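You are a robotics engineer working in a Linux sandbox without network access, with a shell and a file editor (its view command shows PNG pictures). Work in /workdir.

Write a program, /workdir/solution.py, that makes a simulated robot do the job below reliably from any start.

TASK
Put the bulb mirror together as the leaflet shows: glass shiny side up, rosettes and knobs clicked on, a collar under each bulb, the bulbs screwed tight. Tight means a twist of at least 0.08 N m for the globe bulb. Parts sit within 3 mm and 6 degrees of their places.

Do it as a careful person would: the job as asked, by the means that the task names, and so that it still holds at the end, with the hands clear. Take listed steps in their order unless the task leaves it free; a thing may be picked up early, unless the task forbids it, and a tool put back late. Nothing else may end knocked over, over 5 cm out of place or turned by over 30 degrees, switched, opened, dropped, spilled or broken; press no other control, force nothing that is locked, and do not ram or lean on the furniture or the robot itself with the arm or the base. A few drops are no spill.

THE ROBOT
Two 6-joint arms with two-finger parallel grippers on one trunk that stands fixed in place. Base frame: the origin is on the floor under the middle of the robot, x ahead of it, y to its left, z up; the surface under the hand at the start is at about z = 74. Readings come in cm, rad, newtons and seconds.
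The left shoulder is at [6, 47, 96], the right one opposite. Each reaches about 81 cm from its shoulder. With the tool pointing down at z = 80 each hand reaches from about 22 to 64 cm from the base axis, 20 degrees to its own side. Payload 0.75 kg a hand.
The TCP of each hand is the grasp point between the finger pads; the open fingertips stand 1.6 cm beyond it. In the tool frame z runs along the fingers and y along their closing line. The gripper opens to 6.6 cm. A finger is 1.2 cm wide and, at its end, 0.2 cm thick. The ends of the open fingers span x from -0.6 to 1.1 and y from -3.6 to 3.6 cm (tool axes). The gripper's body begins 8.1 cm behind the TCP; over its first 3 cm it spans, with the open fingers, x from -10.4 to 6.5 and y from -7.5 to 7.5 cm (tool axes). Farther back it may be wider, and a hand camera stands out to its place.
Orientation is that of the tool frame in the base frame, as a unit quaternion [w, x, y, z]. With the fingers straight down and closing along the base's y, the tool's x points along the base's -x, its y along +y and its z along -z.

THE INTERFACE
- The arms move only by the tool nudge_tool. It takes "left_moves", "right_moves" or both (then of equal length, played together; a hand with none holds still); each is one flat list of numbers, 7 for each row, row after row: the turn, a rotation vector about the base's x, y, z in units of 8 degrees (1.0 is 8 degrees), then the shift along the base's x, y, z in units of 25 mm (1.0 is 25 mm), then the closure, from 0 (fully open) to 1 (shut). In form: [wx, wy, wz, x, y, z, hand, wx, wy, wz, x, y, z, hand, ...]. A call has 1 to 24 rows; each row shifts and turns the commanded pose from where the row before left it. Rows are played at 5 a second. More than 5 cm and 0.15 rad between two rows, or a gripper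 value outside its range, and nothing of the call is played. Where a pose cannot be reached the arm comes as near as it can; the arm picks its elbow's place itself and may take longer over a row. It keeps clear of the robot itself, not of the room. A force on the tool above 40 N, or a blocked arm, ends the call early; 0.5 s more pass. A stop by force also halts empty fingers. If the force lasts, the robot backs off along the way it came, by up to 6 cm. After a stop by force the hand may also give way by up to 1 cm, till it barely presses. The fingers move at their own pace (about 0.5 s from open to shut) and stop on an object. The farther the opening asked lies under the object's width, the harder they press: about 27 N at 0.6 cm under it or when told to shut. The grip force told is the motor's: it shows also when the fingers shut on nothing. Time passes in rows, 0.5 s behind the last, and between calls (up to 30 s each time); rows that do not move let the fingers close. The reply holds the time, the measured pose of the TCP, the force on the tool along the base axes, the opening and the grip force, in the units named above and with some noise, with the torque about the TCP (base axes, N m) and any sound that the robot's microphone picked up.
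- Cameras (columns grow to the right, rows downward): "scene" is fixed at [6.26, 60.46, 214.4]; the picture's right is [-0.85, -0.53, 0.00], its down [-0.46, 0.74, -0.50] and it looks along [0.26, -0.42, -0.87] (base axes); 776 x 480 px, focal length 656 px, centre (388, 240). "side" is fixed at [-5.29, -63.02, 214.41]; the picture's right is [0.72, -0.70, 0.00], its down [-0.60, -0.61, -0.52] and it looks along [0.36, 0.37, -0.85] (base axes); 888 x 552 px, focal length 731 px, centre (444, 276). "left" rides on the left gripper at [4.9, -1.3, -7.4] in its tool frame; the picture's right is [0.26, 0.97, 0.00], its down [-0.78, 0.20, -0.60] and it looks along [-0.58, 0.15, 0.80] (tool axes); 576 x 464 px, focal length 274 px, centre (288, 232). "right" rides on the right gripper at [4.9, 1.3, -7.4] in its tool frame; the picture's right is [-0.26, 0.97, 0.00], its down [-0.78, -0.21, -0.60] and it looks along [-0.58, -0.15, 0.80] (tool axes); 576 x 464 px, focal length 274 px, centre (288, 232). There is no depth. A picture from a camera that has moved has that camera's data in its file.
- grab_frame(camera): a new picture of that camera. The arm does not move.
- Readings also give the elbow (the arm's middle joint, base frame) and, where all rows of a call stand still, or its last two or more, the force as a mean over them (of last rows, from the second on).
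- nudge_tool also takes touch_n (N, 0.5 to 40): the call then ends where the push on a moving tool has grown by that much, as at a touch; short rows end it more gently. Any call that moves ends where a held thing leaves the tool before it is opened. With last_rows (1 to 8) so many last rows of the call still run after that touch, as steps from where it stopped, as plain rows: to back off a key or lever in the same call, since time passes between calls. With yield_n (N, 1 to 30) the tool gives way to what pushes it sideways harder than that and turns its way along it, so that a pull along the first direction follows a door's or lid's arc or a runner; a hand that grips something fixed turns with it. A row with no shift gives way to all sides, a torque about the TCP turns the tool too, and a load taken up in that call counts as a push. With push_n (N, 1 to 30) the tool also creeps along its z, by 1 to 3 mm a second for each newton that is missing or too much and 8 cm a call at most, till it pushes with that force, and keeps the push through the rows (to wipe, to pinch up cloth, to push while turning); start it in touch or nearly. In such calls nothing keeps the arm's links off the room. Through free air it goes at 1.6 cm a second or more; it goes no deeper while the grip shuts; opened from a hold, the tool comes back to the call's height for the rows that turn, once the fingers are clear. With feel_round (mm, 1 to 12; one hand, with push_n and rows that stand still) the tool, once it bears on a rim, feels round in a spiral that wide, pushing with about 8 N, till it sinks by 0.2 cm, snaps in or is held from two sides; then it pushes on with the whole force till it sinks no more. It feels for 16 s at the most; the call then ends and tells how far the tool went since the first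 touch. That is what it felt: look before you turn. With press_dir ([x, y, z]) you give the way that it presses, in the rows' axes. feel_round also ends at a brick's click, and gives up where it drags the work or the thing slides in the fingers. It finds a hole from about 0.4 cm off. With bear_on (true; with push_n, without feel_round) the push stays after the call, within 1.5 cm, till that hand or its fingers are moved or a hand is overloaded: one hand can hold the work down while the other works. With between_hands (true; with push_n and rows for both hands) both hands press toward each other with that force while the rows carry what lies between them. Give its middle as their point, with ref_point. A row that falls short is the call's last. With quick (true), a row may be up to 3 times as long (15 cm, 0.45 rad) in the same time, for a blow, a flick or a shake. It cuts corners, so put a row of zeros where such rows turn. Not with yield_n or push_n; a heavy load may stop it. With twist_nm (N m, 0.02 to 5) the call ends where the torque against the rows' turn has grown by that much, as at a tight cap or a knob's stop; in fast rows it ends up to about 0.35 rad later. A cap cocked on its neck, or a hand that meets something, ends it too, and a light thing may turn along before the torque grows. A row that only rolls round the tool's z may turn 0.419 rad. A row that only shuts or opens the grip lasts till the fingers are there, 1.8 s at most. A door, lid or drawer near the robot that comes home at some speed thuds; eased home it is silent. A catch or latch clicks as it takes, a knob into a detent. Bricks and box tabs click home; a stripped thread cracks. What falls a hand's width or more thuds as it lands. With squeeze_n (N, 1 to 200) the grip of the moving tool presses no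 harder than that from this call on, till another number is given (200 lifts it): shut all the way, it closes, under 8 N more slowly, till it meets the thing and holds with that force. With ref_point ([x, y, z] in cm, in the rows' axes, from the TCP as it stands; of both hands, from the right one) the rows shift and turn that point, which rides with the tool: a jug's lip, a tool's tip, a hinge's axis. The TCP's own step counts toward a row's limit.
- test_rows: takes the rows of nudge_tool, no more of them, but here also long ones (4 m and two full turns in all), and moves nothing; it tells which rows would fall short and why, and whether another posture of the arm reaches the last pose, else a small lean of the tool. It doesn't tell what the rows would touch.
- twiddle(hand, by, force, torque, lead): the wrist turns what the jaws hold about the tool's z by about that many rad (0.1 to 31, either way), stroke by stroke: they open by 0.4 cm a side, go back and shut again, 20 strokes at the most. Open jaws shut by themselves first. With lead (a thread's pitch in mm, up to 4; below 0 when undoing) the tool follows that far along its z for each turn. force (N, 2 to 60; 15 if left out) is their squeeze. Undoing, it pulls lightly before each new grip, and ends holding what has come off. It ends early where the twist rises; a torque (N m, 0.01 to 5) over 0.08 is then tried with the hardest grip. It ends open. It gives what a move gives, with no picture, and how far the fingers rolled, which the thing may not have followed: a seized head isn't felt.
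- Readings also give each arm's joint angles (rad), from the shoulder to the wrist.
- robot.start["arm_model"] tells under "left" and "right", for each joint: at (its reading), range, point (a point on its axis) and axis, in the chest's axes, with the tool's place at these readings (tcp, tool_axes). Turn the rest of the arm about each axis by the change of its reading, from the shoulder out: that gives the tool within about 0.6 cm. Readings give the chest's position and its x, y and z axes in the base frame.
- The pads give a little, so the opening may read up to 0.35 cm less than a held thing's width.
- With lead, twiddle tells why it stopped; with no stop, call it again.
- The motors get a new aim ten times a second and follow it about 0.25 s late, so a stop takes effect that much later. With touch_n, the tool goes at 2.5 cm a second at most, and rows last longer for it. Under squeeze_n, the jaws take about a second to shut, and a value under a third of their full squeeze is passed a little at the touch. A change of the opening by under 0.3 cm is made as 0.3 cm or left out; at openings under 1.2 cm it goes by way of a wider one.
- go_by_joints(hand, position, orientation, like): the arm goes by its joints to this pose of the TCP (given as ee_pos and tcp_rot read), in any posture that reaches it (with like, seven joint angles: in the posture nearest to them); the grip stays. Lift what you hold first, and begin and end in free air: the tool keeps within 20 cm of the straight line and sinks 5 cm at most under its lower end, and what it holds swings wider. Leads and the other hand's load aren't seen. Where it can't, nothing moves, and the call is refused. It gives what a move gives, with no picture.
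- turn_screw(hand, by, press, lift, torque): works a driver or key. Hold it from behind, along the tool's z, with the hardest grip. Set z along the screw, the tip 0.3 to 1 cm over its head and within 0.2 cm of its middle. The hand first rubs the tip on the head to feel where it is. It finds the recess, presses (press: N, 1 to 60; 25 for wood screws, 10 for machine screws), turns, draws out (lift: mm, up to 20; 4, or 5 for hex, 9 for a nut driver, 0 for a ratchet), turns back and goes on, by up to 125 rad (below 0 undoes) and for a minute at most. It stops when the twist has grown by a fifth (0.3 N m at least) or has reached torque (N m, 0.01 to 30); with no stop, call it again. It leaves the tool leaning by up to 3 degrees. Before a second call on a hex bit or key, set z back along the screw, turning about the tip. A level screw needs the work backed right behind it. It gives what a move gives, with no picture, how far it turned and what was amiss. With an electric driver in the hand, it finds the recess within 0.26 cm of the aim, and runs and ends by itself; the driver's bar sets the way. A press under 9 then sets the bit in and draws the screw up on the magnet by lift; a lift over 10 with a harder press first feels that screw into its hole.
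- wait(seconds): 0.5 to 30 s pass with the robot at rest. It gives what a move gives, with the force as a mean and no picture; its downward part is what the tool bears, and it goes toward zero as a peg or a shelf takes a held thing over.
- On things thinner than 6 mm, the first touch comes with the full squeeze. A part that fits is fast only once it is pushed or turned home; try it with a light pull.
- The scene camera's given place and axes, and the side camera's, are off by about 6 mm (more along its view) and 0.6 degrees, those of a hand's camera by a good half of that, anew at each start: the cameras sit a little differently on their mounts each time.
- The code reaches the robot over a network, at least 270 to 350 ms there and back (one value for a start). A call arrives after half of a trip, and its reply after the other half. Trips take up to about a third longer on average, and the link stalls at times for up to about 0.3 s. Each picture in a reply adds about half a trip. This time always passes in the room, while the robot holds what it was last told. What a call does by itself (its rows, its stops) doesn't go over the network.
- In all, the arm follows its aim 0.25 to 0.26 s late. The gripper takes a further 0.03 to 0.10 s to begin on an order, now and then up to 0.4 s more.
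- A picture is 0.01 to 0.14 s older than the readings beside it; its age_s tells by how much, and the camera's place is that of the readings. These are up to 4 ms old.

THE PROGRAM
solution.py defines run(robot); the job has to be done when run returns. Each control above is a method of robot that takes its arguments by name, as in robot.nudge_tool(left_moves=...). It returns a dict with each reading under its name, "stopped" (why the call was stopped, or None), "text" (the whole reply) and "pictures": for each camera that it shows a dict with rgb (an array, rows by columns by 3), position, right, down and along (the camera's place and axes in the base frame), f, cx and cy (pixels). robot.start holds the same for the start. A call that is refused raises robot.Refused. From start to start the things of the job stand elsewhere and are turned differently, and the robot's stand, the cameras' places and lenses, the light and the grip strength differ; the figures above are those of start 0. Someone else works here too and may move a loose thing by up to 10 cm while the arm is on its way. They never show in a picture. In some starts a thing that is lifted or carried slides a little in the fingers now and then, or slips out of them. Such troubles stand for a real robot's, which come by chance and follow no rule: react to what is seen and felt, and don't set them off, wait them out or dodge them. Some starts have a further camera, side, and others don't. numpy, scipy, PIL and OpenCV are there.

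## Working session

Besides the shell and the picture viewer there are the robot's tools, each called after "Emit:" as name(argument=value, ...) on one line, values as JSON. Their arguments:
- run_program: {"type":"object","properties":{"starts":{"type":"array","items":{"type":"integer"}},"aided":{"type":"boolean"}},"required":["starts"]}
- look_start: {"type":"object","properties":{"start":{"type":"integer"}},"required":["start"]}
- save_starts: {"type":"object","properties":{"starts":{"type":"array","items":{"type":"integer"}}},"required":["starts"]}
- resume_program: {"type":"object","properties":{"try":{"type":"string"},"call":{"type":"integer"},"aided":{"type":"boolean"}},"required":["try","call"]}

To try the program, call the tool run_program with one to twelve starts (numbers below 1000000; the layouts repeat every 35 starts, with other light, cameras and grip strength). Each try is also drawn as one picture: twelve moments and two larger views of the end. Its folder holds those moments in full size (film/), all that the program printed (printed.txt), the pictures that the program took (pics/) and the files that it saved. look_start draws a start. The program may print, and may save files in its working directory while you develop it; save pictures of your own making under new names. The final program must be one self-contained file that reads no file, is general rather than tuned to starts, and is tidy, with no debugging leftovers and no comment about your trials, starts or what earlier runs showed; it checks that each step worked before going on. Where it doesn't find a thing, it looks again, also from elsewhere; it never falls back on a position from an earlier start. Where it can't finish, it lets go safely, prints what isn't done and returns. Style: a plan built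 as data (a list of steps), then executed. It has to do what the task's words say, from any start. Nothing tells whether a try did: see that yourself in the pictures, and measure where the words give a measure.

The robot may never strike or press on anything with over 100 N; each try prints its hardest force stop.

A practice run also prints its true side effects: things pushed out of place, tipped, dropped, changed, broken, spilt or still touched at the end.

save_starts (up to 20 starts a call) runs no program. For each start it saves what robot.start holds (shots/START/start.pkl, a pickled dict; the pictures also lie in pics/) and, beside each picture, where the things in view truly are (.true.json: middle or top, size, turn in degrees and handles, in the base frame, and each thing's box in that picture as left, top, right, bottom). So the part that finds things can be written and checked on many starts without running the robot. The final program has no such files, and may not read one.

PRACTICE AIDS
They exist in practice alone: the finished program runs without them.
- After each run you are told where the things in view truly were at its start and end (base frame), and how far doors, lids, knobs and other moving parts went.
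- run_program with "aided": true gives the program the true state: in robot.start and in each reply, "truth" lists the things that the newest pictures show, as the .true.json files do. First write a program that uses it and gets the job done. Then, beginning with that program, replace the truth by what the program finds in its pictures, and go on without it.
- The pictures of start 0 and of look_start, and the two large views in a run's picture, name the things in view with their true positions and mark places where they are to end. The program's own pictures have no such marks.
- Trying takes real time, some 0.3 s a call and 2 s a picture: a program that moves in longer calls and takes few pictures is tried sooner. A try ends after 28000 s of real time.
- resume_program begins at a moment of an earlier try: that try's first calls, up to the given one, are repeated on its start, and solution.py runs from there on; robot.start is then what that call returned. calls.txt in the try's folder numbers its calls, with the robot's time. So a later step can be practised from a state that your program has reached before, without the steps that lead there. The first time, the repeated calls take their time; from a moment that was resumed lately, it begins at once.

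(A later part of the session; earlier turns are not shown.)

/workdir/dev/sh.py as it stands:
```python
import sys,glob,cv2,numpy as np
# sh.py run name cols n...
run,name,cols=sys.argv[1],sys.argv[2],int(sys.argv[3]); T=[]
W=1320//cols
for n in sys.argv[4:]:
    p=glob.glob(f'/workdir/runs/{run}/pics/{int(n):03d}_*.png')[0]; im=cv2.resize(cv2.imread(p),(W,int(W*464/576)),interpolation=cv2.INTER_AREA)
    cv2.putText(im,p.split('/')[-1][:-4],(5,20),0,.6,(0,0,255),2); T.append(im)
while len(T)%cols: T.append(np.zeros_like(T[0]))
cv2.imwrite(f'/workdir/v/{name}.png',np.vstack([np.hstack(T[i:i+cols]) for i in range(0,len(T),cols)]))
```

View /workdir/v/a.png

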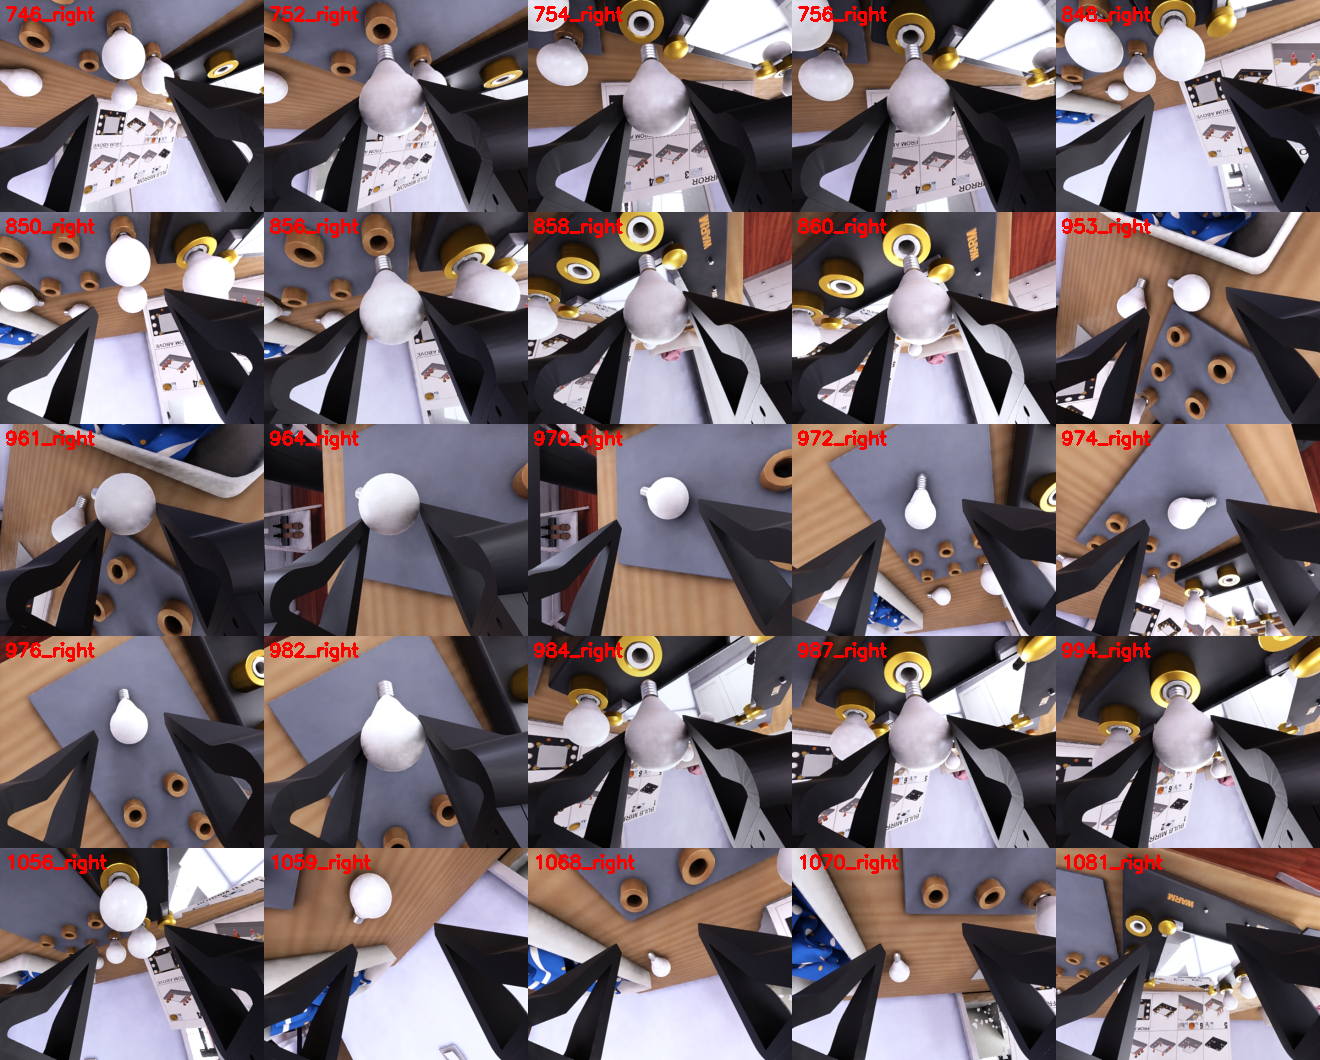

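```bash
cd /workdir; ls runs/055_start799/film; cat runs/055_start799/pics/1059_right.json; echo; cat runs/055_start799/pics/1068_right.json; echo; grep -n -E "GLOBE_R|LYING_TILT" dev/src/a_base.py dev/src/c_vision*.py | head; cat dev/h0.py; cat dev/cfg.json cfg.json 2>/dev/null; cat dev/src/b_arm.py
```

```text
00_0s.png
01_76s.png
02_188s.png
03_374s.png
04_715s.png
05_979s.png
06_1207s.png
07_1656s.png
08_2267s.png
09_2790s.png
10_3266s.png
11_3749s.png
{"position": [65.64, -22.85, 86.63], "right": [0.5454, 0.5948, 0.5905], "down": [-0.159, -0.6183, 0.7697], "along": [0.8229, -0.5137, -0.2426], "f": 274.0, "cx": 288.0, "cy": 232.0, "age_s": 0.036}
{"position": [59.46, -23.76, 88.04], "right": [0.4173, 0.9036, 0.0971], "down": [0.37, -0.2665, 0.89], "along": [0.83, -0.3354, -0.4456], "f": 274.0, "cx": 288.0, "cy": 232.0, "age_s": 0.031}
dev/src/a_base.py:154:GLOBE_Z, GLOBE_R, THREAD_PITCH = 5.45, 2.25, .3
dev/src/a_base.py:155:LYING_TILT = 71 * DEG
dev/src/a_base.py:156:GLOBE_PROFILE = [(GLOBE_R * np.cos(a), GLOBE_Z + GLOBE_R * np.sin(a)) for a in np.linspace(-90, 90, 17) * DEG]
dev/src/c_vision2.py:88:            telling = np.where((points - part.centre) @ part.axis < -.8 * GLOBE_R, 2.5, 1)
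dev/src/c_vision2.py:129:    score = -2.5 * abs(np.arccos(axes[..., 2]) - LYING_TILT)
dev/src/c_vision2.py:134:        clear = np.linalg.norm(np.cross(rays, centre - view.pose.p), axis=-1) / np.linalg.norm(rays, axis=-1) > GLOBE_R
dev/src/c_vision2.py:159:        covered = (rays @ to_globe / lengths > np.sqrt(to_globe @ to_globe - GLOBE_R ** 2)) & (lengths > norm(to_globe) - 1)
dev/src/c_vision2.py:196:               key=lambda part: part.match - .2 * abs(angle_between(part.axis, UP) - LYING_TILT)
dev/src/c_vision2.py:207:    for heights in (floor + GLOBE_R, upright) if kind is BULB else (floor + kind.middle[2],):
# development harness: logging, checkpoints
import os, traceback, json, glob
START=int(os.getcwd().split('start')[-1].split('_')[0]) if 'start' in os.getcwd() else -1
CFG=json.load(open('/workdir/dev/cfg.json'))
KINDS={k.name:k for k in (BULB,COLLAR,ROSETTE,WHITE_KNOB,ORANGE_KNOB,STAND)}
pp=lambda P: None if P is None else (P.p,P.R)
up=lambda t: None if t is None else Pose(*t)
def state_of(job):
    T=job.table
    return dict(state=job.eyes.state.copy(),spread=job.eyes.spread.copy(),floor=None if T.floor is None else T.floor.astype(np.float32),loose=[(p.kind.name,pp(p.pose),p.match) for p in T.loose],
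      placed={ALL_SLOTS.index(s):z for s,z in T.placed.items()},fast=[ALL_SLOTS.index(s) for s in T.fast],glass=pp(T.loose_glass),seated=T.glass_seated,rack=pp(T.rack),arms=[(a.command,a.bias,a.closure,a.astray,a.joints,a.width,a.load and (a.load.kind.name,pp(a.load.pose))) for a in job.arms])
def restore(job,S):
    T=job.table; job.first_place=Eyes.frame_at(S["state"]).p; job.eyes.state=S['state']; job.eyes.spread=S['spread']; T.floor=S['floor']; T.loose=[Part(KINDS[n],up(p),m) for n,p,m in S['loose']]
    T.placed={ALL_SLOTS[i]:z for i,z in S['placed'].items()}; T.fast={ALL_SLOTS[i] for i in S.get('fast',[])}; T.loose_glass=up(S['glass']); T.rack=up(S['rack']); T.glass_seated=S.get('seated',bool(S['placed']))
    for a,(c,b,cl,ast,q,w,l) in zip(job.arms,S['arms']):
        a.command,a.bias,a.closure,a.astray,a.joints,a.width=c,b,cl,ast,q,w; a.errors=job.eyes.state[job.eyes.slots[a.name]]; a.load=l and Part(KINDS[l[0]],up(l[1]))
DF=open('detail.txt','w') if START>=0 else sys.stdout
def P(*a,**k): _print(*a,**k,file=DF); DF.flush()
_print=print
def print(*a,**k):
    P('>>>',*a,**k); _print('@%d'%G['rb'].n,*[str(x)[:150] for x in a],**k); sys.stdout.flush()
class Rec:
    def __init__(s,robot,start=None,n=0):
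        s.r=robot; s.Refused=robot.Refused; s.start=start or robot.start; s.n=n; s.t=0; s.f=open('log.pkl','wb'); s.truth=None
        pickle.dump({k:({c:dict(p) for c,p in v.items()} if k=='pictures' else v) for k,v in s.start.items()},open('start.pkl','wb'))
    def __getattr__(s,n):
        def f(**k):
            r=getattr(s.r,n)(**k); s.n+=1; s.t=r.get('t',s.t); s.truth=r.get('truth',s.truth); s.last=r
            if 'left_moves' in k: G['F']=G.get('F',[])[-12:]+[r['left_ft_force']]
            pickle.dump((s.n,n,k,{a:b for a,b in r.items() if a!='pictures'}),s.f); s.f.flush()
            if r.get('heard','snap')!='snap' or 'out of reach' in r['text']: print('!!',r.get('heard',''),[l[58:130] for l in r['text'].split('\n') if 'out of reach' in l] or '')
            return r
        return f
def hook(cls,name,after=None,before=None):
    old=getattr(cls,name) if cls else globals()[name]
    def new(*a,**k):
        if before: before(*a,**k)
        r=old(*a,**k)
        if after: after(r,*a,**k)
        return r
    setattr(cls,name,new) if cls else globals().__setitem__(name,new)
G={}
def lean_in(held): return np.arctan2(-held.axis[0],-held.axis[2])/DEG
def near_truth(part):
    T=[t for t in (G['rb'].truth or []) if part.kind.name in t['name'] and 'frame' not in t['name'] and (part.kind is not BULB or 'globe' in t['name'])]
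    c=part.pose((0,0,part.kind.height/2)); F=[t for t in (G['rb'].truth or []) if 'frame' in t['name']]
    if not T or not F: return ''
    c=c-[*(G['job'].eyes.frame.p[:2]-F[0]['centre'][:2]),0]; t=min(T,key=lambda t:norm(t['centre']-c))
    return ' truth%s t%d'%(np.round((c-t['centre'])*10).astype(int),t['tilt']) if norm(c-t['centre'])<3 else ''
def saw(v,eyes,arm,*a):
    j=G['job']; S=state_of(j); S['floor']=None; S['spread']=S['spread'].astype(np.float32)
    pickle.dump(dict(n=G['rb'].n,tag=G.get('tag'),arm=arm.name,jpg=cv2.imencode('.png',v.rgb)[1],f=v.f,centre=v.centre,pose=pp(v.pose),tool=pp(v.tool),reg=v.registered,S=S,truth=G['rb'].truth),G['vf']); G['vf'].flush()
    G['regs']=G.get('regs','')+'-+'[v.registered]
def desc(p): return '%s%s m%.2f'%(np.round(p.centre,1),'' if p.axis[2]>.999 else ' t%.0f a%.0f'%(angle_between(p.axis,UP)/DEG,heading(p.axis)/DEG),p.match)
def install():
    hook(Eyes,'look',saw)
    hook(Fitter,'next_hop',lambda h,*a: P('  hop',h and '%s %s lean %.0f tw %.0f open %.1f -> %s cost %.1f%s'%(h.arm.name,desc(h.part),np.arctan2(-h.grip.pose.R[2,0],-h.grip.pose.R[2,2])/DEG,np.arcsin(h.grip.pose.R[2,1])/DEG,h.grip.opening,'goal' if h.site.slot is h.goal else np.round(h.site.pose.p,1),h.cost,' roll a%.0f'%(heading(h.site.pose.R[:,2])/DEG) if h.rolling else ''),'@%d'%G['rb'].n))
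    hook(Fitter,'roll',lambda r,j,h: P('  ROLLED',desc(j.table.loose[-1]),'@%d'%G['rb'].n))
    hook(None,'plan_strokes',lambda h,*a: P('  strokes',h and (h[0].name,round(np.arctan2(-h[1].pose.R[2,0],-h[1].pose.R[2,2])/DEG),h[2][[0,-1]]/DEG)))
    hook(None,'plan_glass',lambda h,*a: P('  glassplan',h))
    hook(None,'fit_glass',lambda r,*a: P('  glass',(G['job'].eyes.frame.inverse()@r[0]).p,turn_of((G['job'].eyes.frame.inverse()@r[0]).R)/DEG,'%.2f'%r[1],[(t['centre'],t['yaw'],t['tilt']) for t in (G['rb'].truth or []) if 'glass' in t['name'] or 'frame' in t['name']] or ''))
    hook(Fitter,'find_again',lambda r,j,v,p: P('   again',np.round((r.centre-p.centre)*10,1),'%.0f'%(angle_between(r.axis,p.axis)/DEG),near_truth(r)))
    hook(None,'fit_load',lambda r,v,l,g: P('   load %.2f'%r.match,r.centre,'lean %.0f y %.0f'%(lean_in(r),np.arcsin(r.axis[1])/DEG),'reg' if v.registered else '',near_truth(r.seen_from(v.tool))))
    def at_slot(tag):
        def f(r,a,*x,**k):
            if G.get('in'): P(' %s%s'%(tag,np.round(((G['job'].eyes.frame.inverse()@a.pose)(a.load.pose.p)-(*G['in'].at,G['in'].home))*10).astype(int)),(str(G['rb'].last['stopped'])[29:60] if tag=='F' else ''),end='')
        return f
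    hook(Arm,'creep',at_slot('c')); hook(Arm,'lean_on',at_slot('L')); hook(Arm,'dip',at_slot('d')); hook(Arm,'hover',at_slot('h')); hook(Fitter,'sits_in',lambda r,*a: r or print('sits_in no'))
    def inned(r,j,a,slot,*x):
        G['in']=None; P(' F',G['rb'].last[a.name+'_ft_force'][2],a.heard)
        if not r: print('set_in',slot.kind.name,r,a.heard)
    hook(Fitter,'press_home',lambda r,j,s: P('  pressed',s.kind.name,[round(x[2]) for x in G['F'][-12:]]))
    hook(Fitter,'set_in',inned,lambda j,a,slot,*x: (G.update({'in':slot}),P('   in',end='')))
    hook(Hands,'map_table',lambda r,j: P('  found',{k:[round(p.match,2) for p in j.table.loose if p.kind.name==k] for k in KINDS}))
    hook(Hands,'search',lambda r,j,k,*a: P('  search',k.name,[desc(p) for p in j.table.loose if p.kind is k]))
    hook(Hands,'look_closer',lambda r,j,p: P('  closer',p.kind.name,desc(p),'->',desc(j.table.loose[-1]) if j.table.loose and j.table.loose[-1].kind is p.kind and norm(j.table.loose[-1].centre-p.centre)<3 else None))
    def fitted(r,views,guess,*a,**k):
        if sys._getframe(2).f_code.co_name=='find_again': P('   m%.2f'%r.match,end='')
        if sys._getframe(2).f_code.co_name=='offset_in': P('   at %s m%.2f'%(guess.kind.name,r.match),np.round((r.centre-guess.centre)*10,1),''.join('-+'[v.registered] for v in views))
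    hook(None,'fit_part',fitted)
    def gripped(r,a,w,sq=None):
        if G.get('tag','').startswith('screw') and w>1: P(' %.2f'%G.get('tw',0),end='')
    hook(Arm,'grip',gripped,lambda a,*x: G.update(tw=a.twist))
    def snap(tag):
        def f(*x):
            a,w,sq=(list(x[tag=='after':])+[None])[:3]; h=G['job'].hop
            if (sq==15 and h.grip.moving>2.4 or h and h.rolling and sys._getframe(2).f_code.co_name in ('roll','let_go')) and G['C'].get('snap'):
                v=G['job'].eyes.grab(a.name); cv2.imwrite('snap_%d_%s.png'%(G['rb'].n,tag),v.rgb[:,:,::-1])
                P('   snap',tag,G['rb'].n,'w%.2f'%a.width,'tool',a.pose.inverse()(h.part.centre),'z',a.pose.R[:,2],'y',a.pose.R[:,1],'q',a.joints,'F',G['rb'].last.get(a.name+'_ft_force'),near_truth(h.part))
        return f
    hook(Arm,'grip',snap('after'),snap('before'))
    def engage(j,a,*x):
        h=j.hop
        if G['C'].get('engage') and sys._getframe(2).f_code.co_name=='put' and h.part.kind is BULB and h.site.slot and h.site.slot is not h.goal:
            p=a.load.pose.p; P0=a.pose; n=int(G['C']['engage']//8)+1
            with suppress(Trouble):
                a.move(*[pose_with(p,P0(p)-UP*.2,rot_z(-G['C']['engage']*DEG*k/n)@P0.R) for k in range(1,n+1)],speed=5,loaded=True); P('  ENGAGED',G['C']['engage'])
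    hook(Fitter,'let_go',None,engage)
    hook(Fitter,'lift',lambda r,j,a: (G['rb'].n-G['l0']>2) and print('lift',r,G['rb'].n-G['l0'],'calls'),lambda *a: G.update(l0=G['rb'].n))
class Stop(Exception): pass
def run(robot):
    global TRIES
    C={**CFG.get('*',{}),**CFG.get(str(START),{})}; G['C']=C; first=0; TRIES=C.get('tries',TRIES); plan=build_plan(); index={id(s):i for i,s in enumerate(plan)}
    if 'at' in C:
        d='/workdir/runs/'+C['at'][0]; n=C['at'][1]; f=open(d+'/looks.pkl','rb')
        while (L:=pickle.load(f))['n']!=n: pass
        S=L['S']; S['spread']=S['spread'].astype(float); S['floor']=pickle.load(open(sorted(glob.glob(d+'/cp*.pkl'),key=os.path.getmtime)[-1],'rb'))[1]['floor']
        rb=Rec(robot,pickle.load(open(d+'/start.pkl','rb')),n); job=Assembler(rb); restore(job,S)
        G.update(rb=rb,job=job,vf=open('looks.pkl','wb')); install(); return experiment(job)
    if 'resume' in C:
        d='/workdir/runs/'+C['resume'][0]; first=C['resume'][1]; n,S=pickle.load(open(f'{d}/cp{first}.pkl','rb')); rb=Rec(robot,pickle.load(open(d+'/start.pkl','rb')),n)
        job=Assembler(rb); restore(job,S)
    else: rb=Rec(robot); job=Assembler(rb)
    G.update(rb=rb,job=job,vf=open('looks.pkl','wb')); install()
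    plan=[s for i,s in enumerate(plan) if i not in C.get('skip',[]) and i<=C.get('last',99) and (i>=first or s.done and s.is_done(job))]
    def before(step,job):
        i=index[id(step)]; P('  regs',G.get('regs'),'cpu %.0f'%(time.process_time()-G.get('t0',0))); G.update({'tag':step.name,'in':None,'regs':'','t0':time.process_time()})
        if not os.path.exists(f'cp{i}.pkl'): pickle.dump((rb.n,state_of(job)),open(f'cp{i}.pkl','wb'))
        P(f'#{i} call {rb.n} t {rb.t:.0f} {step.name}')
    hook(Step,'carry_out',None,before)
    try:
        execute(job,plan); pickle.dump((rb.n,state_of(job)),open('cp%d.pkl'%(C.get('last',98)+1),'wb')); P('#end call',rb.n)
        with suppress(Trouble,robot.Refused): job.stand_clear()
    except Exception: _print(traceback.format_exc()[-900:])
    print('left',[index[id(s)] for s in plan if not s.is_done(job)],'cpu %.0f'%time.process_time())
{"*": {"tries": 4, "skip": [4, 5, 6, 7, 8, 9, 10, 11, 12, 13, 14, 15, 16, 17, 18, 19, 20, 22, 24, 26, 28, 30, 32], "last": 25, "engage": 6},
 "256": {"engage": 3}, "81": {"engage": 12}, "185": {"engage": 28}, "195": {"engage": 70}}

# ---------------------------------------------------------------- the arms

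JOINTS = [0, 1, 3, 4, 5, 6]
ELBOW_CRANK = 0.1974
STRETCHED = np.array([0, 1.15, .6, 0, .5, 0])
OPENING = 6.6
SLACK = np.array([4.6, 3.0, 5.5, 2.5, 2.5, 4.0]) / 1000
SLACK_PER_NM = np.array([0.0, 1.3, 0.0, 0.0, 0.0, 0.0]) / 1000
STICKING = np.array([2.5, 4.0, 6.0, 5.0, 6.0, 5.0]) / 1000
GIVE_PER_NM = np.array([12.0, 4.0, 5.0, 12.0, 6.0, 20.0]) / 1000
SAG_PER_NM = np.array([0.0, 2.6, 2.7, 0.0, 4.0, 0.0]) / 1000


class Arm:
    """Kinematics and motion of one arm. Joint angles are those of a right arm; a left one is mirrored."""

    def __init__(self, robot, name):
        self.robot, self.name = robot, name
        model = robot.start["arm_model"][name]
        points = np.array(model["point"])
        self.side = 1 if name == "left" else -1
        self.mirror = np.array([-self.side, 1, 1, -self.side, 1, -self.side])
        self.shoulder = points[1] + robot.start["chest position"]
        self.upper, self.fore = norm(points[3] - points[1]), norm(points[5] - points[3])
        self.hand = norm(np.array(model["tcp"]) - points[5])
        self.limits = np.array(model["range"])[JOINTS]
        self.errors = np.zeros(21)
        self.closure = 0.0
        self.astray = False
        self.heard = ""
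        self.load = None
        self.read(robot.start)
        self.command = self.joints.copy()
        self.bias = -self.sag(self.joints)

    def read(self, reply):
        quaternion = np.roll(reply[self.name + "_tcp_rot"], -1)
        self.reading = Pose(reply[self.name + "_ee_pos"], Rotation.from_quat(quaternion).as_matrix())
        self.joints = np.array(reply[self.name + "_joint angles"])[JOINTS] * self.mirror
        for _ in range(2):
            miss = self.forward(self.joints).step_to(self.reading) / [.02, .02, .02, .001, .001, .001]
            rate = self.jacobian(self.joints) / np.array([.02, .02, .02, .001, .001, .001])[:, None]
            self.joints = self.joints + np.linalg.solve(rate.T @ rate + np.eye(6) / .003 ** 2, rate.T @ miss)
        self.width = reply[self.name + "_width"]
        self.twist = reply[self.name + "_moment"][2]

    def links(self, q):
        """Elbow, wrist, the forearm's axes and the tool's axes at these joint angles."""
        waist = rot_z(q[0])
        elbow = self.shoulder + waist @ rot_y(q[1] + ELBOW_CRANK)[:, 2] * self.upper
        forearm = waist @ rot_y(q[1] + q[2]) @ rot_z(q[3])
        return elbow, elbow + forearm[:, 2] * self.fore, forearm, forearm @ rot_y(q[4]) @ rot_z(q[5])

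    def forward(self, q):
        _, wrist, _, R = self.links(q)
        return Pose(wrist + R[:, 2] * self.hand, R)

    def jacobian(self, q):
        elbow, wrist, forearm, R = self.links(q)
        across = rot_z(q[0])[:, 1]
        axes = np.array([UP, across, across, forearm[:, 2], forearm[:, 1], R[:, 2]])
        levers = wrist + R[:, 2] * self.hand - np.array([self.shoulder, self.shoulder, elbow, wrist, wrist, wrist])
        return np.vstack([np.cross(axes, levers).T, axes.T])

    def inverse(self, pose):
        """Joint angles for a pose or an array of poses, with the wrist bent forward; nan where out of reach."""
        x, y, z = np.moveaxis(pose.p - pose.R[..., 2] * self.hand - self.shoulder, -1, 0)
        cosine = (x * x + y * y + z * z - self.upper ** 2 - self.fore ** 2) / (2 * self.upper * self.fore)
        bend, waist = np.arccos(np.where(abs(cosine) < 1, cosine, np.nan)), np.arctan2(y, x)
        pitch = np.arctan2(np.hypot(x, y), z) - np.arctan2(self.fore * np.sin(bend), self.upper + self.fore * cosine)
        M = (rot_z(waist) @ rot_y(pitch + bend)).swapaxes(-1, -2) @ pose.R
        return np.stack([waist, pitch - ELBOW_CRANK, bend + ELBOW_CRANK, np.arctan2(M[..., 1, 2], M[..., 0, 2]),
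                         np.arccos(np.clip(M[..., 2, 2], -1, 1)), np.arctan2(M[..., 2, 1], -M[..., 2, 0])], -1)

    def strain(self, poses):
        """How awkward each of these poses is for the arm; infinite where it is out of the question."""
        q = self.inverse(self.base_error(self.errors).inverse() @ poses)
        readings = q - self.joint_errors(STRETCHED, self.errors)
        rooms = np.minimum(readings - self.limits[:, 0], self.limits[:, 1] - readings)
        shares = np.array([ramp(q[..., 2] - ELBOW_CRANK, .75, .25), ramp(q[..., 4], .6, .12),
                           ramp(rooms[..., 1], .15, .02), ramp(rooms[..., 2:].min(-1), .5, .13)])
        cost = np.tensordot([4, 6, 3, 3], shares ** 2, 1) + .2 * q[..., 3] ** 2 + .08 * q[..., 5] ** 2
        return np.where(np.all(shares < 1, axis=0), cost, np.inf)

    def weight_torques(self, q):
        """What the arm's own weight puts on its joints, in N m."""
        elbow, wrist, forearm, R = self.links(q)
        out = level(q[0])
        masses = np.array([(self.shoulder + elbow) / 2, (elbow + wrist) / 2, wrist + R[:, 2] * 7])
        hand_arm = np.cross(masses[2] - wrist, -UP)
        return 0.088 * np.array([0, (masses - self.shoulder).sum(0) @ out, (masses[1:] - elbow).sum(0) @ out,
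                                 hand_arm @ forearm[:, 2], hand_arm @ forearm[:, 1], 0])

    def sag(self, q):
        return -SAG_PER_NM * self.weight_torques(q)

    def slack(self, q):
        """How far each joint trails its command for its friction."""
        return SLACK + SLACK_PER_NM * abs(self.weight_torques(q))

    @property
    def tension(self):
        return self.command - self.joints - self.sag(self.joints) - self.bias

    def joint_errors(self, q, errors):
        return errors[:6] + np.array([0, errors[6], errors[7], errors[8], errors[8], 0]) * self.weight_torques(q)

    def base_error(self, errors):
        R = rot(errors[12:15])
        return Pose(self.shoulder + errors[9:12] - R @ self.shoulder, R)

    def true_pose(self, q, errors=None):
        """Where the tool really is when the motors read q."""
        errors = self.errors if errors is None else errors
        return self.base_error(errors) @ self.forward(q + self.joint_errors(q, errors))

    @property
    def pose(self):
        return self.true_pose(self.joints)

    def postures(self, pose):
        """All motor readings at which the tool really has this pose."""
        q = self.inverse(self.base_error(self.errors).inverse() @ pose)
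        flipped = np.array([*q[:3], wrap(q[3] + np.pi), -q[4], wrap(q[5] + np.pi)])
        found = [q - self.joint_errors(q, self.errors) for q in (q, flipped) if q[2] > ELBOW_CRANK + .12]
        return [q for q in found if np.all(q > self.limits[:, 0]) and np.all(q < self.limits[:, 1])]

    def solve(self, pose, near=None):
        """The posture nearest to the given one, or else the one with the wrist bent forward; None if there is none."""
        return min(self.postures(pose), default=None,
                   key=lambda q: -q[4] if near is None else abs(q - near)[3:] @ (2, 1, .5))

    def rows(self, commands):
        """The rows that take the commanded pose through these joint commands."""
        poses = [self.forward(q) for q in (self.command, *commands)]
        steps = [a.step_to(b) for a, b in zip(poses, poses[1:])]
        return np.array([[*(step[3:] / (8 * DEG)), *(step[:3] / 2.5), self.closure] for step in steps])

    def resync(self):
        """After the robot has moved the commanded pose by itself, takes it to be where the arm rests."""
        self.command = self.joints + self.sag(self.joints)
        self.bias, self.astray = np.zeros(6), True

    def commands_for(self, path):
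        """Joint commands for a dense list of joint angles, allowing for sag and friction, and the slack they end with."""
        commands, anchor, slack = [self.command], self.joints, np.zeros(6)
        for q in path:
            moving = abs(q - anchor) > .0004
            slack = np.where(moving, np.sign(q - anchor) * self.slack(q), slack)
            anchor = np.where(moving, q, anchor)
            command = q + self.sag(q) + self.bias + slack
            command[2] = max(command[2], ELBOW_CRANK + .08)
            commands.append(np.clip(command, self.limits[:, 0] + .005, self.limits[:, 1] - .005))
        return np.array(commands), slack

    def clock(self, commands, speed):
        """How many rows have passed at each of these commands."""
        poses = [self.forward(c) for c in commands]
        steps = np.array([a.step_to(b) for a, b in zip(poses, poses[1:])])
        cost = np.max([np.linalg.norm(steps[:, :3], axis=1) / min(4.5, speed / 5),
                       np.linalg.norm(steps[:, 3:], axis=1) / min(.125, speed / 60),
                       abs(np.diff(commands, axis=0)).max(1) / .25], axis=0)
        return np.concatenate([[0], np.cumsum(cost + 1e-6)])

    def learn_bias(self, slack):
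        """Puts down to the model what a joint's tension differs from its slack, or exceeds what it can stick at."""
        tension, most = self.tension, self.slack(self.joints) + STICKING
        self.bias = self.bias + np.where(slack, .6 * (tension - slack), tension - np.clip(tension, -most, most))

    def follow(self, path, speed=20.0, **options):
        return follow({self: path}, speed, **options)

    def line(self, start, end, near):
        """Joint angles along the straight way between two poses, or None if the arm cannot keep to it."""
        step = start.step_to(end)
        count = int(max(norm(step[:3]) / 1.5, norm(step[3:]) / .08)) + 1
        path = []
        for share in np.arange(1, count + 1) / count:
            q = self.solve(start.moved(step * share), near)
            if q is None or abs(q - near).max() > .7:
                return None
            path.append(q)
            near = q
        return path

    def chain(self, poses, q):
        """Joint angles from q along straight ways through these poses, or None."""
        path = [q]
        for start, end in zip(poses, poses[1:]):
            piece = self.line(start, end, path[-1])
            if piece is None:
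                return None
            path += piece
        return path

    def move(self, *poses, speed=20.0, **options):
        path = self.chain([self.pose, *poses], self.joints)
        if path is None:
            raise Trouble(f"the {self.name} arm cannot reach {np.round(poses[-1].p)}")
        return self.follow(path[1:], speed, **options)

    def sweep(self, q, speed=20.0, **options):
        return self.follow(blend(self.joints, q), speed, **options)

    def point_rates(self, point, q):
        """How a point of the tool's frame moves with each joint."""
        rates = self.jacobian(q)
        return rates[:3] + np.cross(rates[3:].T, self.true_pose(q).R @ point).T

    def creeping(self, point, target):
        """Joint angles that take a point of the tool's frame to a target nearby, by the three joints that do it most finely."""
        q, path, start = self.joints.copy(), [], self.pose(point)
        for goal in np.linspace(start, target, int(norm(target - start) / .2) + 3)[1:]:
            q[:3] += np.linalg.solve(self.point_rates(point, q)[:, :3], goal - self.true_pose(q)(point))
            path.append(q.copy())

    def creep(self, point, target, speed=4.0, **options):
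        return self.follow(self.creeping(point, target), speed, **options)

    def hover(self, point, place, gap):
        """Brings a point of the tool's frame about a gap over a place to which a dip will take it."""
        for _ in range(7):
            rates = self.point_rates(point, self.joints)[:, :3]
            turns = np.linalg.solve(rates, place + rates[:, 1] * gap / rates[2, 1] - self.pose(point))
            miss, sinking = rates[:, ::2] @ turns[::2], rates[2, 1] * turns[1]
            turns[1] *= not -.5 < sinking < .25
            if not turns[1] and norm((miss - rates[:, 1] * miss[2] / rates[2, 1])) < .11:
                break
            self.follow(blend(self.joints, self.joints + np.pad(turns, (0, 3))), 5)

    def dip(self, point, z):
        """Lowers or lifts a point of the tool's frame with the shoulder alone, so that it does not slide where it is stopped."""
        turn = (z - self.pose(point)[2]) / self.point_rates(point, self.joints)[2, 1]
        return self.follow(blend(self.joints, self.joints + np.eye(6)[1] * turn), 4, loaded=True)

    def lean_on(self, point, force):
        """Adds this much force (N) at a point of the tool's frame to what the tool presses with."""
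        change = GIVE_PER_NM * (self.point_rates(point, self.joints).T @ force) / 100
        rows = self.rows([self.command + change * share for share in (.5, 1)])
        self.command = self.command + change
        return play({self: rows})

    def relax(self):
        """Stops pressing, without moving."""
        command = self.joints + self.sag(self.joints) + self.bias
        rows = self.rows([(self.command + command) / 2, command])
        self.command = command
        return play({self: rows})

    def aim(self, point, target, within=.15, tries=2):
        """Creeps until a point of the tool's frame is at a target, more closely across than up and down."""
        for _ in range(tries):
            if norm((self.pose(point) - target) * (1, 1, .4)) < within:
                break
            self.creep(point, target)

    def jump(self, q):
        """Goes to these joint angles by the robot's own way through free air, if it finds one."""
        command = q + self.sag(q)
        pose, like = self.forward(command), np.zeros(7)
        like[JOINTS] = command * self.mirror
        turn = np.roll(Rotation.from_matrix(pose.R).as_quat(), 1)
        with suppress(self.robot.Refused):
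            self.read(self.robot.go_by_joints(hand=self.name, position=pose.p.tolist(), orientation=turn.tolist(),
                                              like=like.tolist()))
            self.command, self.bias, self.astray = command, np.zeros(6), False

    def grip(self, width, squeeze=None):
        self.closure = float(np.clip(1 - width / OPENING, 0, 1))
        options = {} if squeeze is None else {"squeeze_n": squeeze}
        return play({self: self.rows([self.command] * (1 if squeeze is None else 3))}, **options)


def blend(start, end):
    """Joint angles in even steps between two postures."""
    return list(np.linspace(start, end, int(abs(end - start).max() / .05) + 2)[1:])


def play(rows, **options):
    """Plays rows on one arm or on both together and returns the last reply; a stop is a Trouble."""
    arms = list(rows)
    for first in range(0, len(rows[arms[0]]), 24):
        moves = {arm.name + "_moves": rows[arm][first:first + 24].ravel().tolist() for arm in arms}
        reply = arms[0].robot.nudge_tool(**moves, **options)
        for arm in arms:
            arm.read(reply)
            arm.heard += reply.get("heard", "")
            if reply["stopped"] or "out of reach" in reply["text"]:
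                arm.resync()
        if reply["stopped"]:
            raise Trouble(reply["stopped"])
    return reply


def follow(paths, speed, loaded=False, **options):
    """Takes one arm, or both in step, along dense lists of joint angles."""
    plans = {arm: arm.commands_for(path) for arm, path in paths.items()}
    clocks = {arm: arm.clock(plan[0], speed) for arm, plan in plans.items()}
    needed = max(clock[-1] for clock in clocks.values())
    shares = np.ones(int(np.ceil(needed)) + (2 if needed > 2.5 else 0))
    if len(shares) > 3:
        shares[[0, -2, -1]] = .55, .7, .3
    shares = np.cumsum(shares) / shares.sum()
    rows = {arm: arm.rows(np.column_stack([np.interp(shares * clock[-1], clock, joint) for joint in plans[arm][0].T]))
            for arm, clock in clocks.items()}
    for arm, plan in plans.items():
        arm.command = plan[0][-1]
    reply = play(rows, **options)
    for arm, (_, slack) in plans.items():
        if not loaded:
            arm.learn_bias(slack)
    return reply
```

```bash
cd /workdir; grep -l -E "roll" runs/*/detail.txt | head -50
```

```text
runs/048_start108/detail.txt
runs/048_start143/detail.txt
runs/048_start178/detail.txt
runs/048_start213/detail.txt
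runs/048_start221/detail.txt
runs/048_start239/detail.txt
runs/049_start108/detail.txt
runs/049_start143/detail.txt
runs/049_start178/detail.txt
runs/049_start213/detail.txt
runs/049_start221/detail.txt
runs/049_start232/detail.txt
runs/049_start239/detail.txt
runs/049_start256/detail.txt
```

```bash
cd /workdir; for f in runs/04[89]_start*/detail.txt; do if grep -q " roll a" $f; then echo == $f; grep -E -A12 " roll a" $f | grep -E "hop|ROLLED|closer|again|>>>|search" | cut -c1-190; fi; done; cat dev/w.py | head -80
```

```text
== runs/049_start108/detail.txt
  hop right [ 70.4 -13.1  76.9] t71 a159 m0.85 lean -40 tw 25 open 6.6 -> [ 75.2 -15.7  75.1] cost 6.9 roll a-171 @398
   m0.98   again [ 6.2  3.7 -3.7] 1  truth[-3 -3  3] t71
  ROLLED [ 71.1 -12.8  76.5] t71 a158 m0.77 @400
  closer bulb [ 71.1 -12.8  76.5] t71 a158 m0.77 -> [ 71.1 -12.8  76.4] t71 a158 m0.83
  hop right [ 71.1 -12.8  76.4] t71 a158 m0.83 lean -40 tw 25 open 6.6 -> [ 76.  -16.1  74.7] cost 11.0 roll a-142 @404
   m0.98   again [ 0.7  1.  -0.8] 0  truth[-2 -3  1] t71
  ROLLED [ 72.1 -19.2  76.3] t71 a-142 m0.77 @419
  closer bulb [ 72.1 -19.2  76.3] t71 a-142 m0.77 -> [ 72.  -18.4  76.4] t71 a-155 m0.98
  hop right [ 72.  -18.4  76.4] t71 a-155 m0.98 lean -24 tw -15 open 6.6 -> [ 35.8 -29.   75.3] cost 11.9 @423
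   m0.96   again [ 0.4  0.4 -0.7] 1  truth[-2 -2  1] t71
== runs/049_start143/detail.txt
  hop right [ 71.1 -12.9  76.3] t71 a159 m0.85 lean -40 tw 25 open 6.6 -> [ 75.9 -15.4  74.6] cost 12.0 roll a-171 @416
   m1.00   again [0.  0.1 0.1] 0  truth[-3 -2  1] t71
  ROLLED [ 70.7 -16.2  76.4] t71 a-171 m0.77 @429
  closer bulb [ 70.7 -16.2  76.4] t71 a-171 m0.77 -> [ 71.2 -15.1  76.4] t65 a-139 m0.96
  hop right [ 71.2 -15.1  76.4] t65 a-139 m0.96 lean -24 tw -5 open 6.6 -> [ 36.6 -27.   75.3] cost 13.6 @433
   m0.99   again [ 0.4  0.  -0.5] 0  truth[-8  8  0] t71
== runs/049_start178/detail.txt
  hop right [ 71.1 -12.9  76.4] t71 a159 m0.84 lean -40 tw 25 open 6.6 -> [ 75.8 -15.4  74.7] cost 12.6 roll a-171 @410
   m0.94   again [ 0.   1.  -0.7] 1  truth[-3 -1  2] t71
  ROLLED [ 70.7 -16.1  76.4] t71 a-172 m0.77 @423
  closer bulb [ 70.7 -16.1  76.4] t71 a-172 m0.77 -> [ 71.2 -15.2  76.5] t66 a-138 m0.94
  hop right [ 71.2 -15.2  76.5] t66 a-138 m0.94 lean -24 tw -5 open 6.6 -> [ 36.6 -27.   75.3] cost 12.5 @427
   m0.99   again [ 0.6  0.4 -0.7] 0  truth[-7  9  0] t71
== runs/049_start213/detail.txt
  hop right [ 71.  -12.9  76.5] t71 a159 m0.88 lean -40 tw 25 open 6.6 -> [ 75.7 -15.4  74.7] cost 10.4 roll a-171 @414
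   m0.94   again [ 0.9  1.4 -0.8] 1  truth[-4 -2  2] t71
  ROLLED [ 70.7 -16.1  76.4] t71 a-171 m0.77 @427
  closer bulb [ 70.7 -16.1  76.4] t71 a-171 m0.77 -> [ 71.1 -15.2  76.5] t120 a27 m0.91
>>> set the bulb at (-6.0, -14.8): no bulb is within reach
  search bulb ['[ 70.4 -15.5  77.1] t71 a178 m0.93']
== runs/049_start221/detail.txt
  hop right [ 76.1 -31.   76.4] t71 a136 m0.84 lean -40 tw 35 open 6.6 -> [ 79.5 -35.2  74.7] cost 11.3 roll a166 @343
   m0.94   again [-0.1  1.5  0.3] 0  truth[-2  0  3] t71
  ROLLED [ 74.5 -33.8  76.5] t71 a166 m0.77 @356
  closer bulb [ 74.5 -33.8  76.5] t71 a166 m0.77 -> [ 74.6 -33.8  76.5] t71 a157 m0.89
  hop right [ 74.6 -33.8  76.5] t71 a157 m0.89 lean 40 tw -10 open 5.7 -> [ 46.8 -10.9  78.4] cost 8.4 @360
   m0.77   again [ 0.6 -0.7  1.2] 1  truth[-2 -1  3] t71
== runs/049_start232/detail.txt
  hop right [ 73.1 -19.6  76.4] t71 a120 m0.79 lean -56 tw 45 open 6.6 -> [ 75.  -25.2  74.6] cost 8.6 roll a-180 @218
   m0.88   again [0.4 0.  0.7] 0  truth[-3 -1  2] t71
  ROLLED [ 69.9 -25.2  76.5] t71 a-180 m0.77 @232
  closer bulb [ 69.9 -25.2  76.5] t71 a-180 m0.77 -> None
  hop right [ 66.5 -15.1  76.5] t71 a81 m0.78 lean 96 tw 25 open 6.6 -> [ 54.2 -25.   75.3] cost 12.8 @236
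   m0.83   again [ 0.4 -0.4  0.1] 0  truth[-3 -2  3] t71
  hop right [ 73.8 -21.3  76.4] t71 a128 m0.82 lean -40 tw 35 open 6.6 -> [ 76.5 -26.3  74.6] cost 6.0 roll a173 @329
   m0.94   again [-0.3  0.3  0.3] 1  truth[-2 -1  2] t71
  ROLLED [ 71.3 -25.7  76.4] t71 a173 m0.77 @343
  closer bulb [ 71.3 -25.7  76.4] t71 a173 m0.77 -> [ 71.5 -25.3  76.5] t71 a148 m0.89
  hop right [ 71.5 -25.3  76.5] t71 a148 m0.89 lean 40 tw -10 open 5.7 -> goal cost 3.3 @347
   m0.70   again [ 0.7 -0.1  0.6] 1  truth[-2 -2  3] t71
== runs/049_start239/detail.txt
  hop right [ 76.3 -27.9  76.4] t71 a108 m0.83 lean 56 tw -35 open 6.6 -> [ 77.1 -33.5  74.6] cost 13.6 roll a153 @345
   m0.83   again [0.3 1.7 1.4] 0  truth[1 1 3] t71
  ROLLED [ 72.5 -31.   76.6] t71 a153 m0.77 @359
  closer bulb [ 72.5 -31.   76.6] t71 a153 m0.77 -> [ 74.5 -30.1  76.6] t71 a134 m0.84
  hop right [ 74.5 -30.1  76.6] t71 a134 m0.84 lean 48 tw -10 open 5.2 -> [43.4 -5.3 78.4] cost 9.7 @363
   m0.84   again [ 1.3 -1.  -0.1] 0  truth[1 1 3] t71
== runs/049_start256/detail.txt
  hop right [ 76.2 -31.1  76.3] t71 a136 m0.84 lean -40 tw 25 open 6.6 -> [ 79.6 -35.3  74.6] cost 11.8 roll a166 @232
   m0.96   again [-0.1  1.5  0.5] 0  truth[0 0 2] t71
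  ROLLED [ 74.6 -33.9  76.4] t71 a166 m0.77 @247
  closer bulb [ 74.6 -33.9  76.4] t71 a166 m0.77 -> [ 74.8 -33.5  76.4] t63 a-175 m0.93
  hop right [ 74.8 -33.5  76.4] t63 a-175 m0.93 lean 32 tw 10 open 5.2 -> [ 46.  -10.6  78.4] cost 13.3 @251
   m0.43>>> set the bulb at (-6.0, 14.8): the bulb is no longer where it was
  closer bulb [ 74.9 -21.7  76.4] t76 a-17 m0.73 -> None
  closer bulb [ 74.9 -21.7  76.4] t75 a-17 m0.74 -> None
  closer bulb [ 74.9 -21.7  76.4] t59 a-29 m0.63 -> None
# helpers for harness runs
from vv import *
import core, sys, os
KINDS={k.name:k for k in (BULB,COLLAR,ROSETTE,WHITE_KNOB,ORANGE_KNOB,STAND)}
def rdir(r):
    if os.path.isdir('/workdir/runs/'+r): return '/workdir/runs/'+r
    a,b=r.split('_'); return f'/workdir/runs/{int(a):03d}_start{b}'
def stream(p):
    out=[]
    with open(p,'rb') as f:
        while True:
            try: out.append(pickle.load(f))
            except Exception: return out
def raw_looks(r):
    with open(rdir(r)+'/looks.pkl','rb') as f:
        while True:
            try: yield pickle.load(f)
            except Exception: return
def looks(r,keep=None):
    return list(ilooks(r,keep))
def ilooks(r,keep=None):
    for L in raw_looks(r):
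        if keep is not None and not (keep(L) if callable(keep) else L['n'] in keep): continue
        p,R=L['pose']; c=L['centre']
        v=View(dict(rgb=cv2.imdecode(L['jpg'],1),f=L['f'],cx=c[0]+.5,cy=c[1]+.5,position=p,right=R[:,0],down=R[:,1],along=R[:,2]))
        S=L['S']; v.tool=Pose(*L['tool']); fr=S['state']; v.frame=Pose((fr[0],fr[1],0),rot_z(fr[2])); v.tag=L['tag']; v.arm=L['arm']; v.registered=L['reg']; v.n=L['n']; v.S=S; v.truth=L['truth']
        A=S['arms'][L['arm']=='right']; v.opening=A[5]; v.load=A[6] and Part(KINDS[A[6][0]],Pose(*A[6][1]))
        v.hide([v.tool(s) for s in finger_solids(v.opening)]); yield v
def log(r): return stream(rdir(r)+'/log.pkl')
def label(v):
    im=v.rgb.copy(); cv2.putText(im,'%d %s %s'%(v.n,v.arm[0],'+' if v.registered else '-'),(5,22),0,.7,(255,0,0),2); return im
def calls(r,a,b):
    for n,name,k,rep in log(r):
        if a<=n<=b:
            arms=[x for x in ('left','right') if x+'_moves' in k or k.get('hand')==x]
            s=''
            for x in arms:
                s+=' %s n%d %s w%.2f F%s M%s'%(x[0],len(k.get(x+'_moves',[]))//7,np.array(rep[x+'_ee_pos']),rep[x+'_width'],np.round(rep[x+'_ft_force']),np.array(rep[x+'_moment']))
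            print(n,name[:5],'%.1f'%rep.get('t',0),s,{a:b for a,b in k.items() if 'moves' not in a and a not in('position','like','orientation','hand')} or '',rep.get('heard',''),rep['stopped'] or '')
def lsheet(r,ns,cols=3,k=.75,name='a'):
    sheet(name,[label(v) for v in ilooks(r,ns)],cols,k)
class Fake:
    def __init__(s,r): s.start=pickle.load(open(rdir(r)+'/start.pkl','rb'))
def track(r,a,b,name='left',pt=TIP):
    V=looks(r); arm=Arm(Fake(r),name); sl=slice(3,24) if name=='left' else slice(24,45)
    for n,c,k,rep in log(r):
        if a<=n<=b and name+'_moves' in k:
            v=[v for v in V if v.n<n][-1]; arm.errors=v.S['state'][sl]; arm.read(rep); P=v.frame.inverse()@arm.pose
            print(n,'n%d'%(len(k[name+'_moves'])//7),P(pt),'z',P.R[:,2],'w%.2f'%arm.width,'q',arm.joints,'F',np.round(rep[name+'_ft_force']),rep.get('heard',''),[(np.array(t['centre'])-v.frame.p,t['yaw'],t['tilt']) for t in rep.get('truth',[]) if 'glass' in t['name']] if 0 else '')
def overlay(v,part,size=330,half=None):
    pts=outline(v,v.pose,part.solids)[0]
    if len(part.kind.rim): pts=np.vstack([pts,near_rim(v,part)[0]])
    im=crop(v,part.centre,half or part.kind.radius*1.7,[],size,pts=[pts]); cv2.putText(im,'%d %.2f'%(v.n,part.match),(5,22),0,.7,(0,255,0),2); return im
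def loads(r,ns=None,name='a',cols=5):
    ims=[]
    for v in looks(r):
        if v.load and (ns is None or v.n in ns):
            v.hidden[:]=False; g=grips_of(v.load.kind)[0]; s=fit_load(v,v.load,g); ims.append(overlay(v,s.seen_from(v.tool)))
    sheet(name,ims,cols)
def pecks(r,a,b,name,slot):
    V=looks(r); arm=Arm(Fake(r),name); sl=slice(3,24) if name=='left' else slice(24,45)
    v=[v for v in V if v.n<=a][-1]; v.hidden[:]=False; load=fit_load(v,v.load,grips_of(v.load.kind)[0]); arm.errors=v.S['state'][sl]
    for n,c,k,rep in log(r):
        if a<=n<=b and name+'_moves' in k:
            arm.read(rep); P=v.frame.inverse()@arm.pose; d=(P(load.pose.p)-(*slot.at,slot.top))*10; az=heading(P.R[:,0]*-1)
            print(n,'n%d'%(len(k[name+'_moves'])//7),np.round(rot_z(az).T@d,1),'tilt %.1f'%(angle_between(P.R@load.axis,UP)/DEG),np.round(rep[name+'_ft_force']),rep.get('heard',''))
def tensions(r,a,b,name,show=True):
    V=looks(r); arm=Arm(Fake(r),name); v=[v for v in V if v.n<=a][-1]; A=v.S['arms'][name=='right']; cmd=A[0].copy(); q0=A[4]; P=arm.forward(cmd); out=[]
    for n,c,k,rep in log(r):
        if v.n<n<=b and name+'_moves' in k:
            c0=cmd.copy(); rows=np.reshape(k[name+'_moves'],(-1,7))
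            for row in rows:
                P=P.moved(np.r_[row[3:6]*2.5,row[:3]*8*DEG])
                for _ in range(3): cmd=cmd+np.linalg.solve(arm.jacobian(cmd),arm.forward(cmd).step_to(P))
            arm.read(rep); out.append((n,len(rows),cmd-c0,arm.joints-q0,cmd-arm.joints-arm.sag(arm.joints),np.array(rep[name+'_ft_force']),arm.joints.copy()))
            if n>=a and show: print(n,'n%d'%len(rows),'dc',np.round((cmd-c0)*1000,1)[:3],'dq',np.round((arm.joints-q0)*1000,1),'T',np.round(out[-1][4]*1000,1))
            q0=arm.joints.copy()
    return out
def truth_err(v,part):
    T=[t for t in (v.truth or []) if part.kind.name in t['name'] and 'frame' not in t['name'] and (part.kind.name!='bulb' or 'globe' in t['name'])]
```

```bash
cd /workdir; python3 dev/sh.py 055_start799 a 2 953 1059 1068 1070
```

```text
(no output)
```

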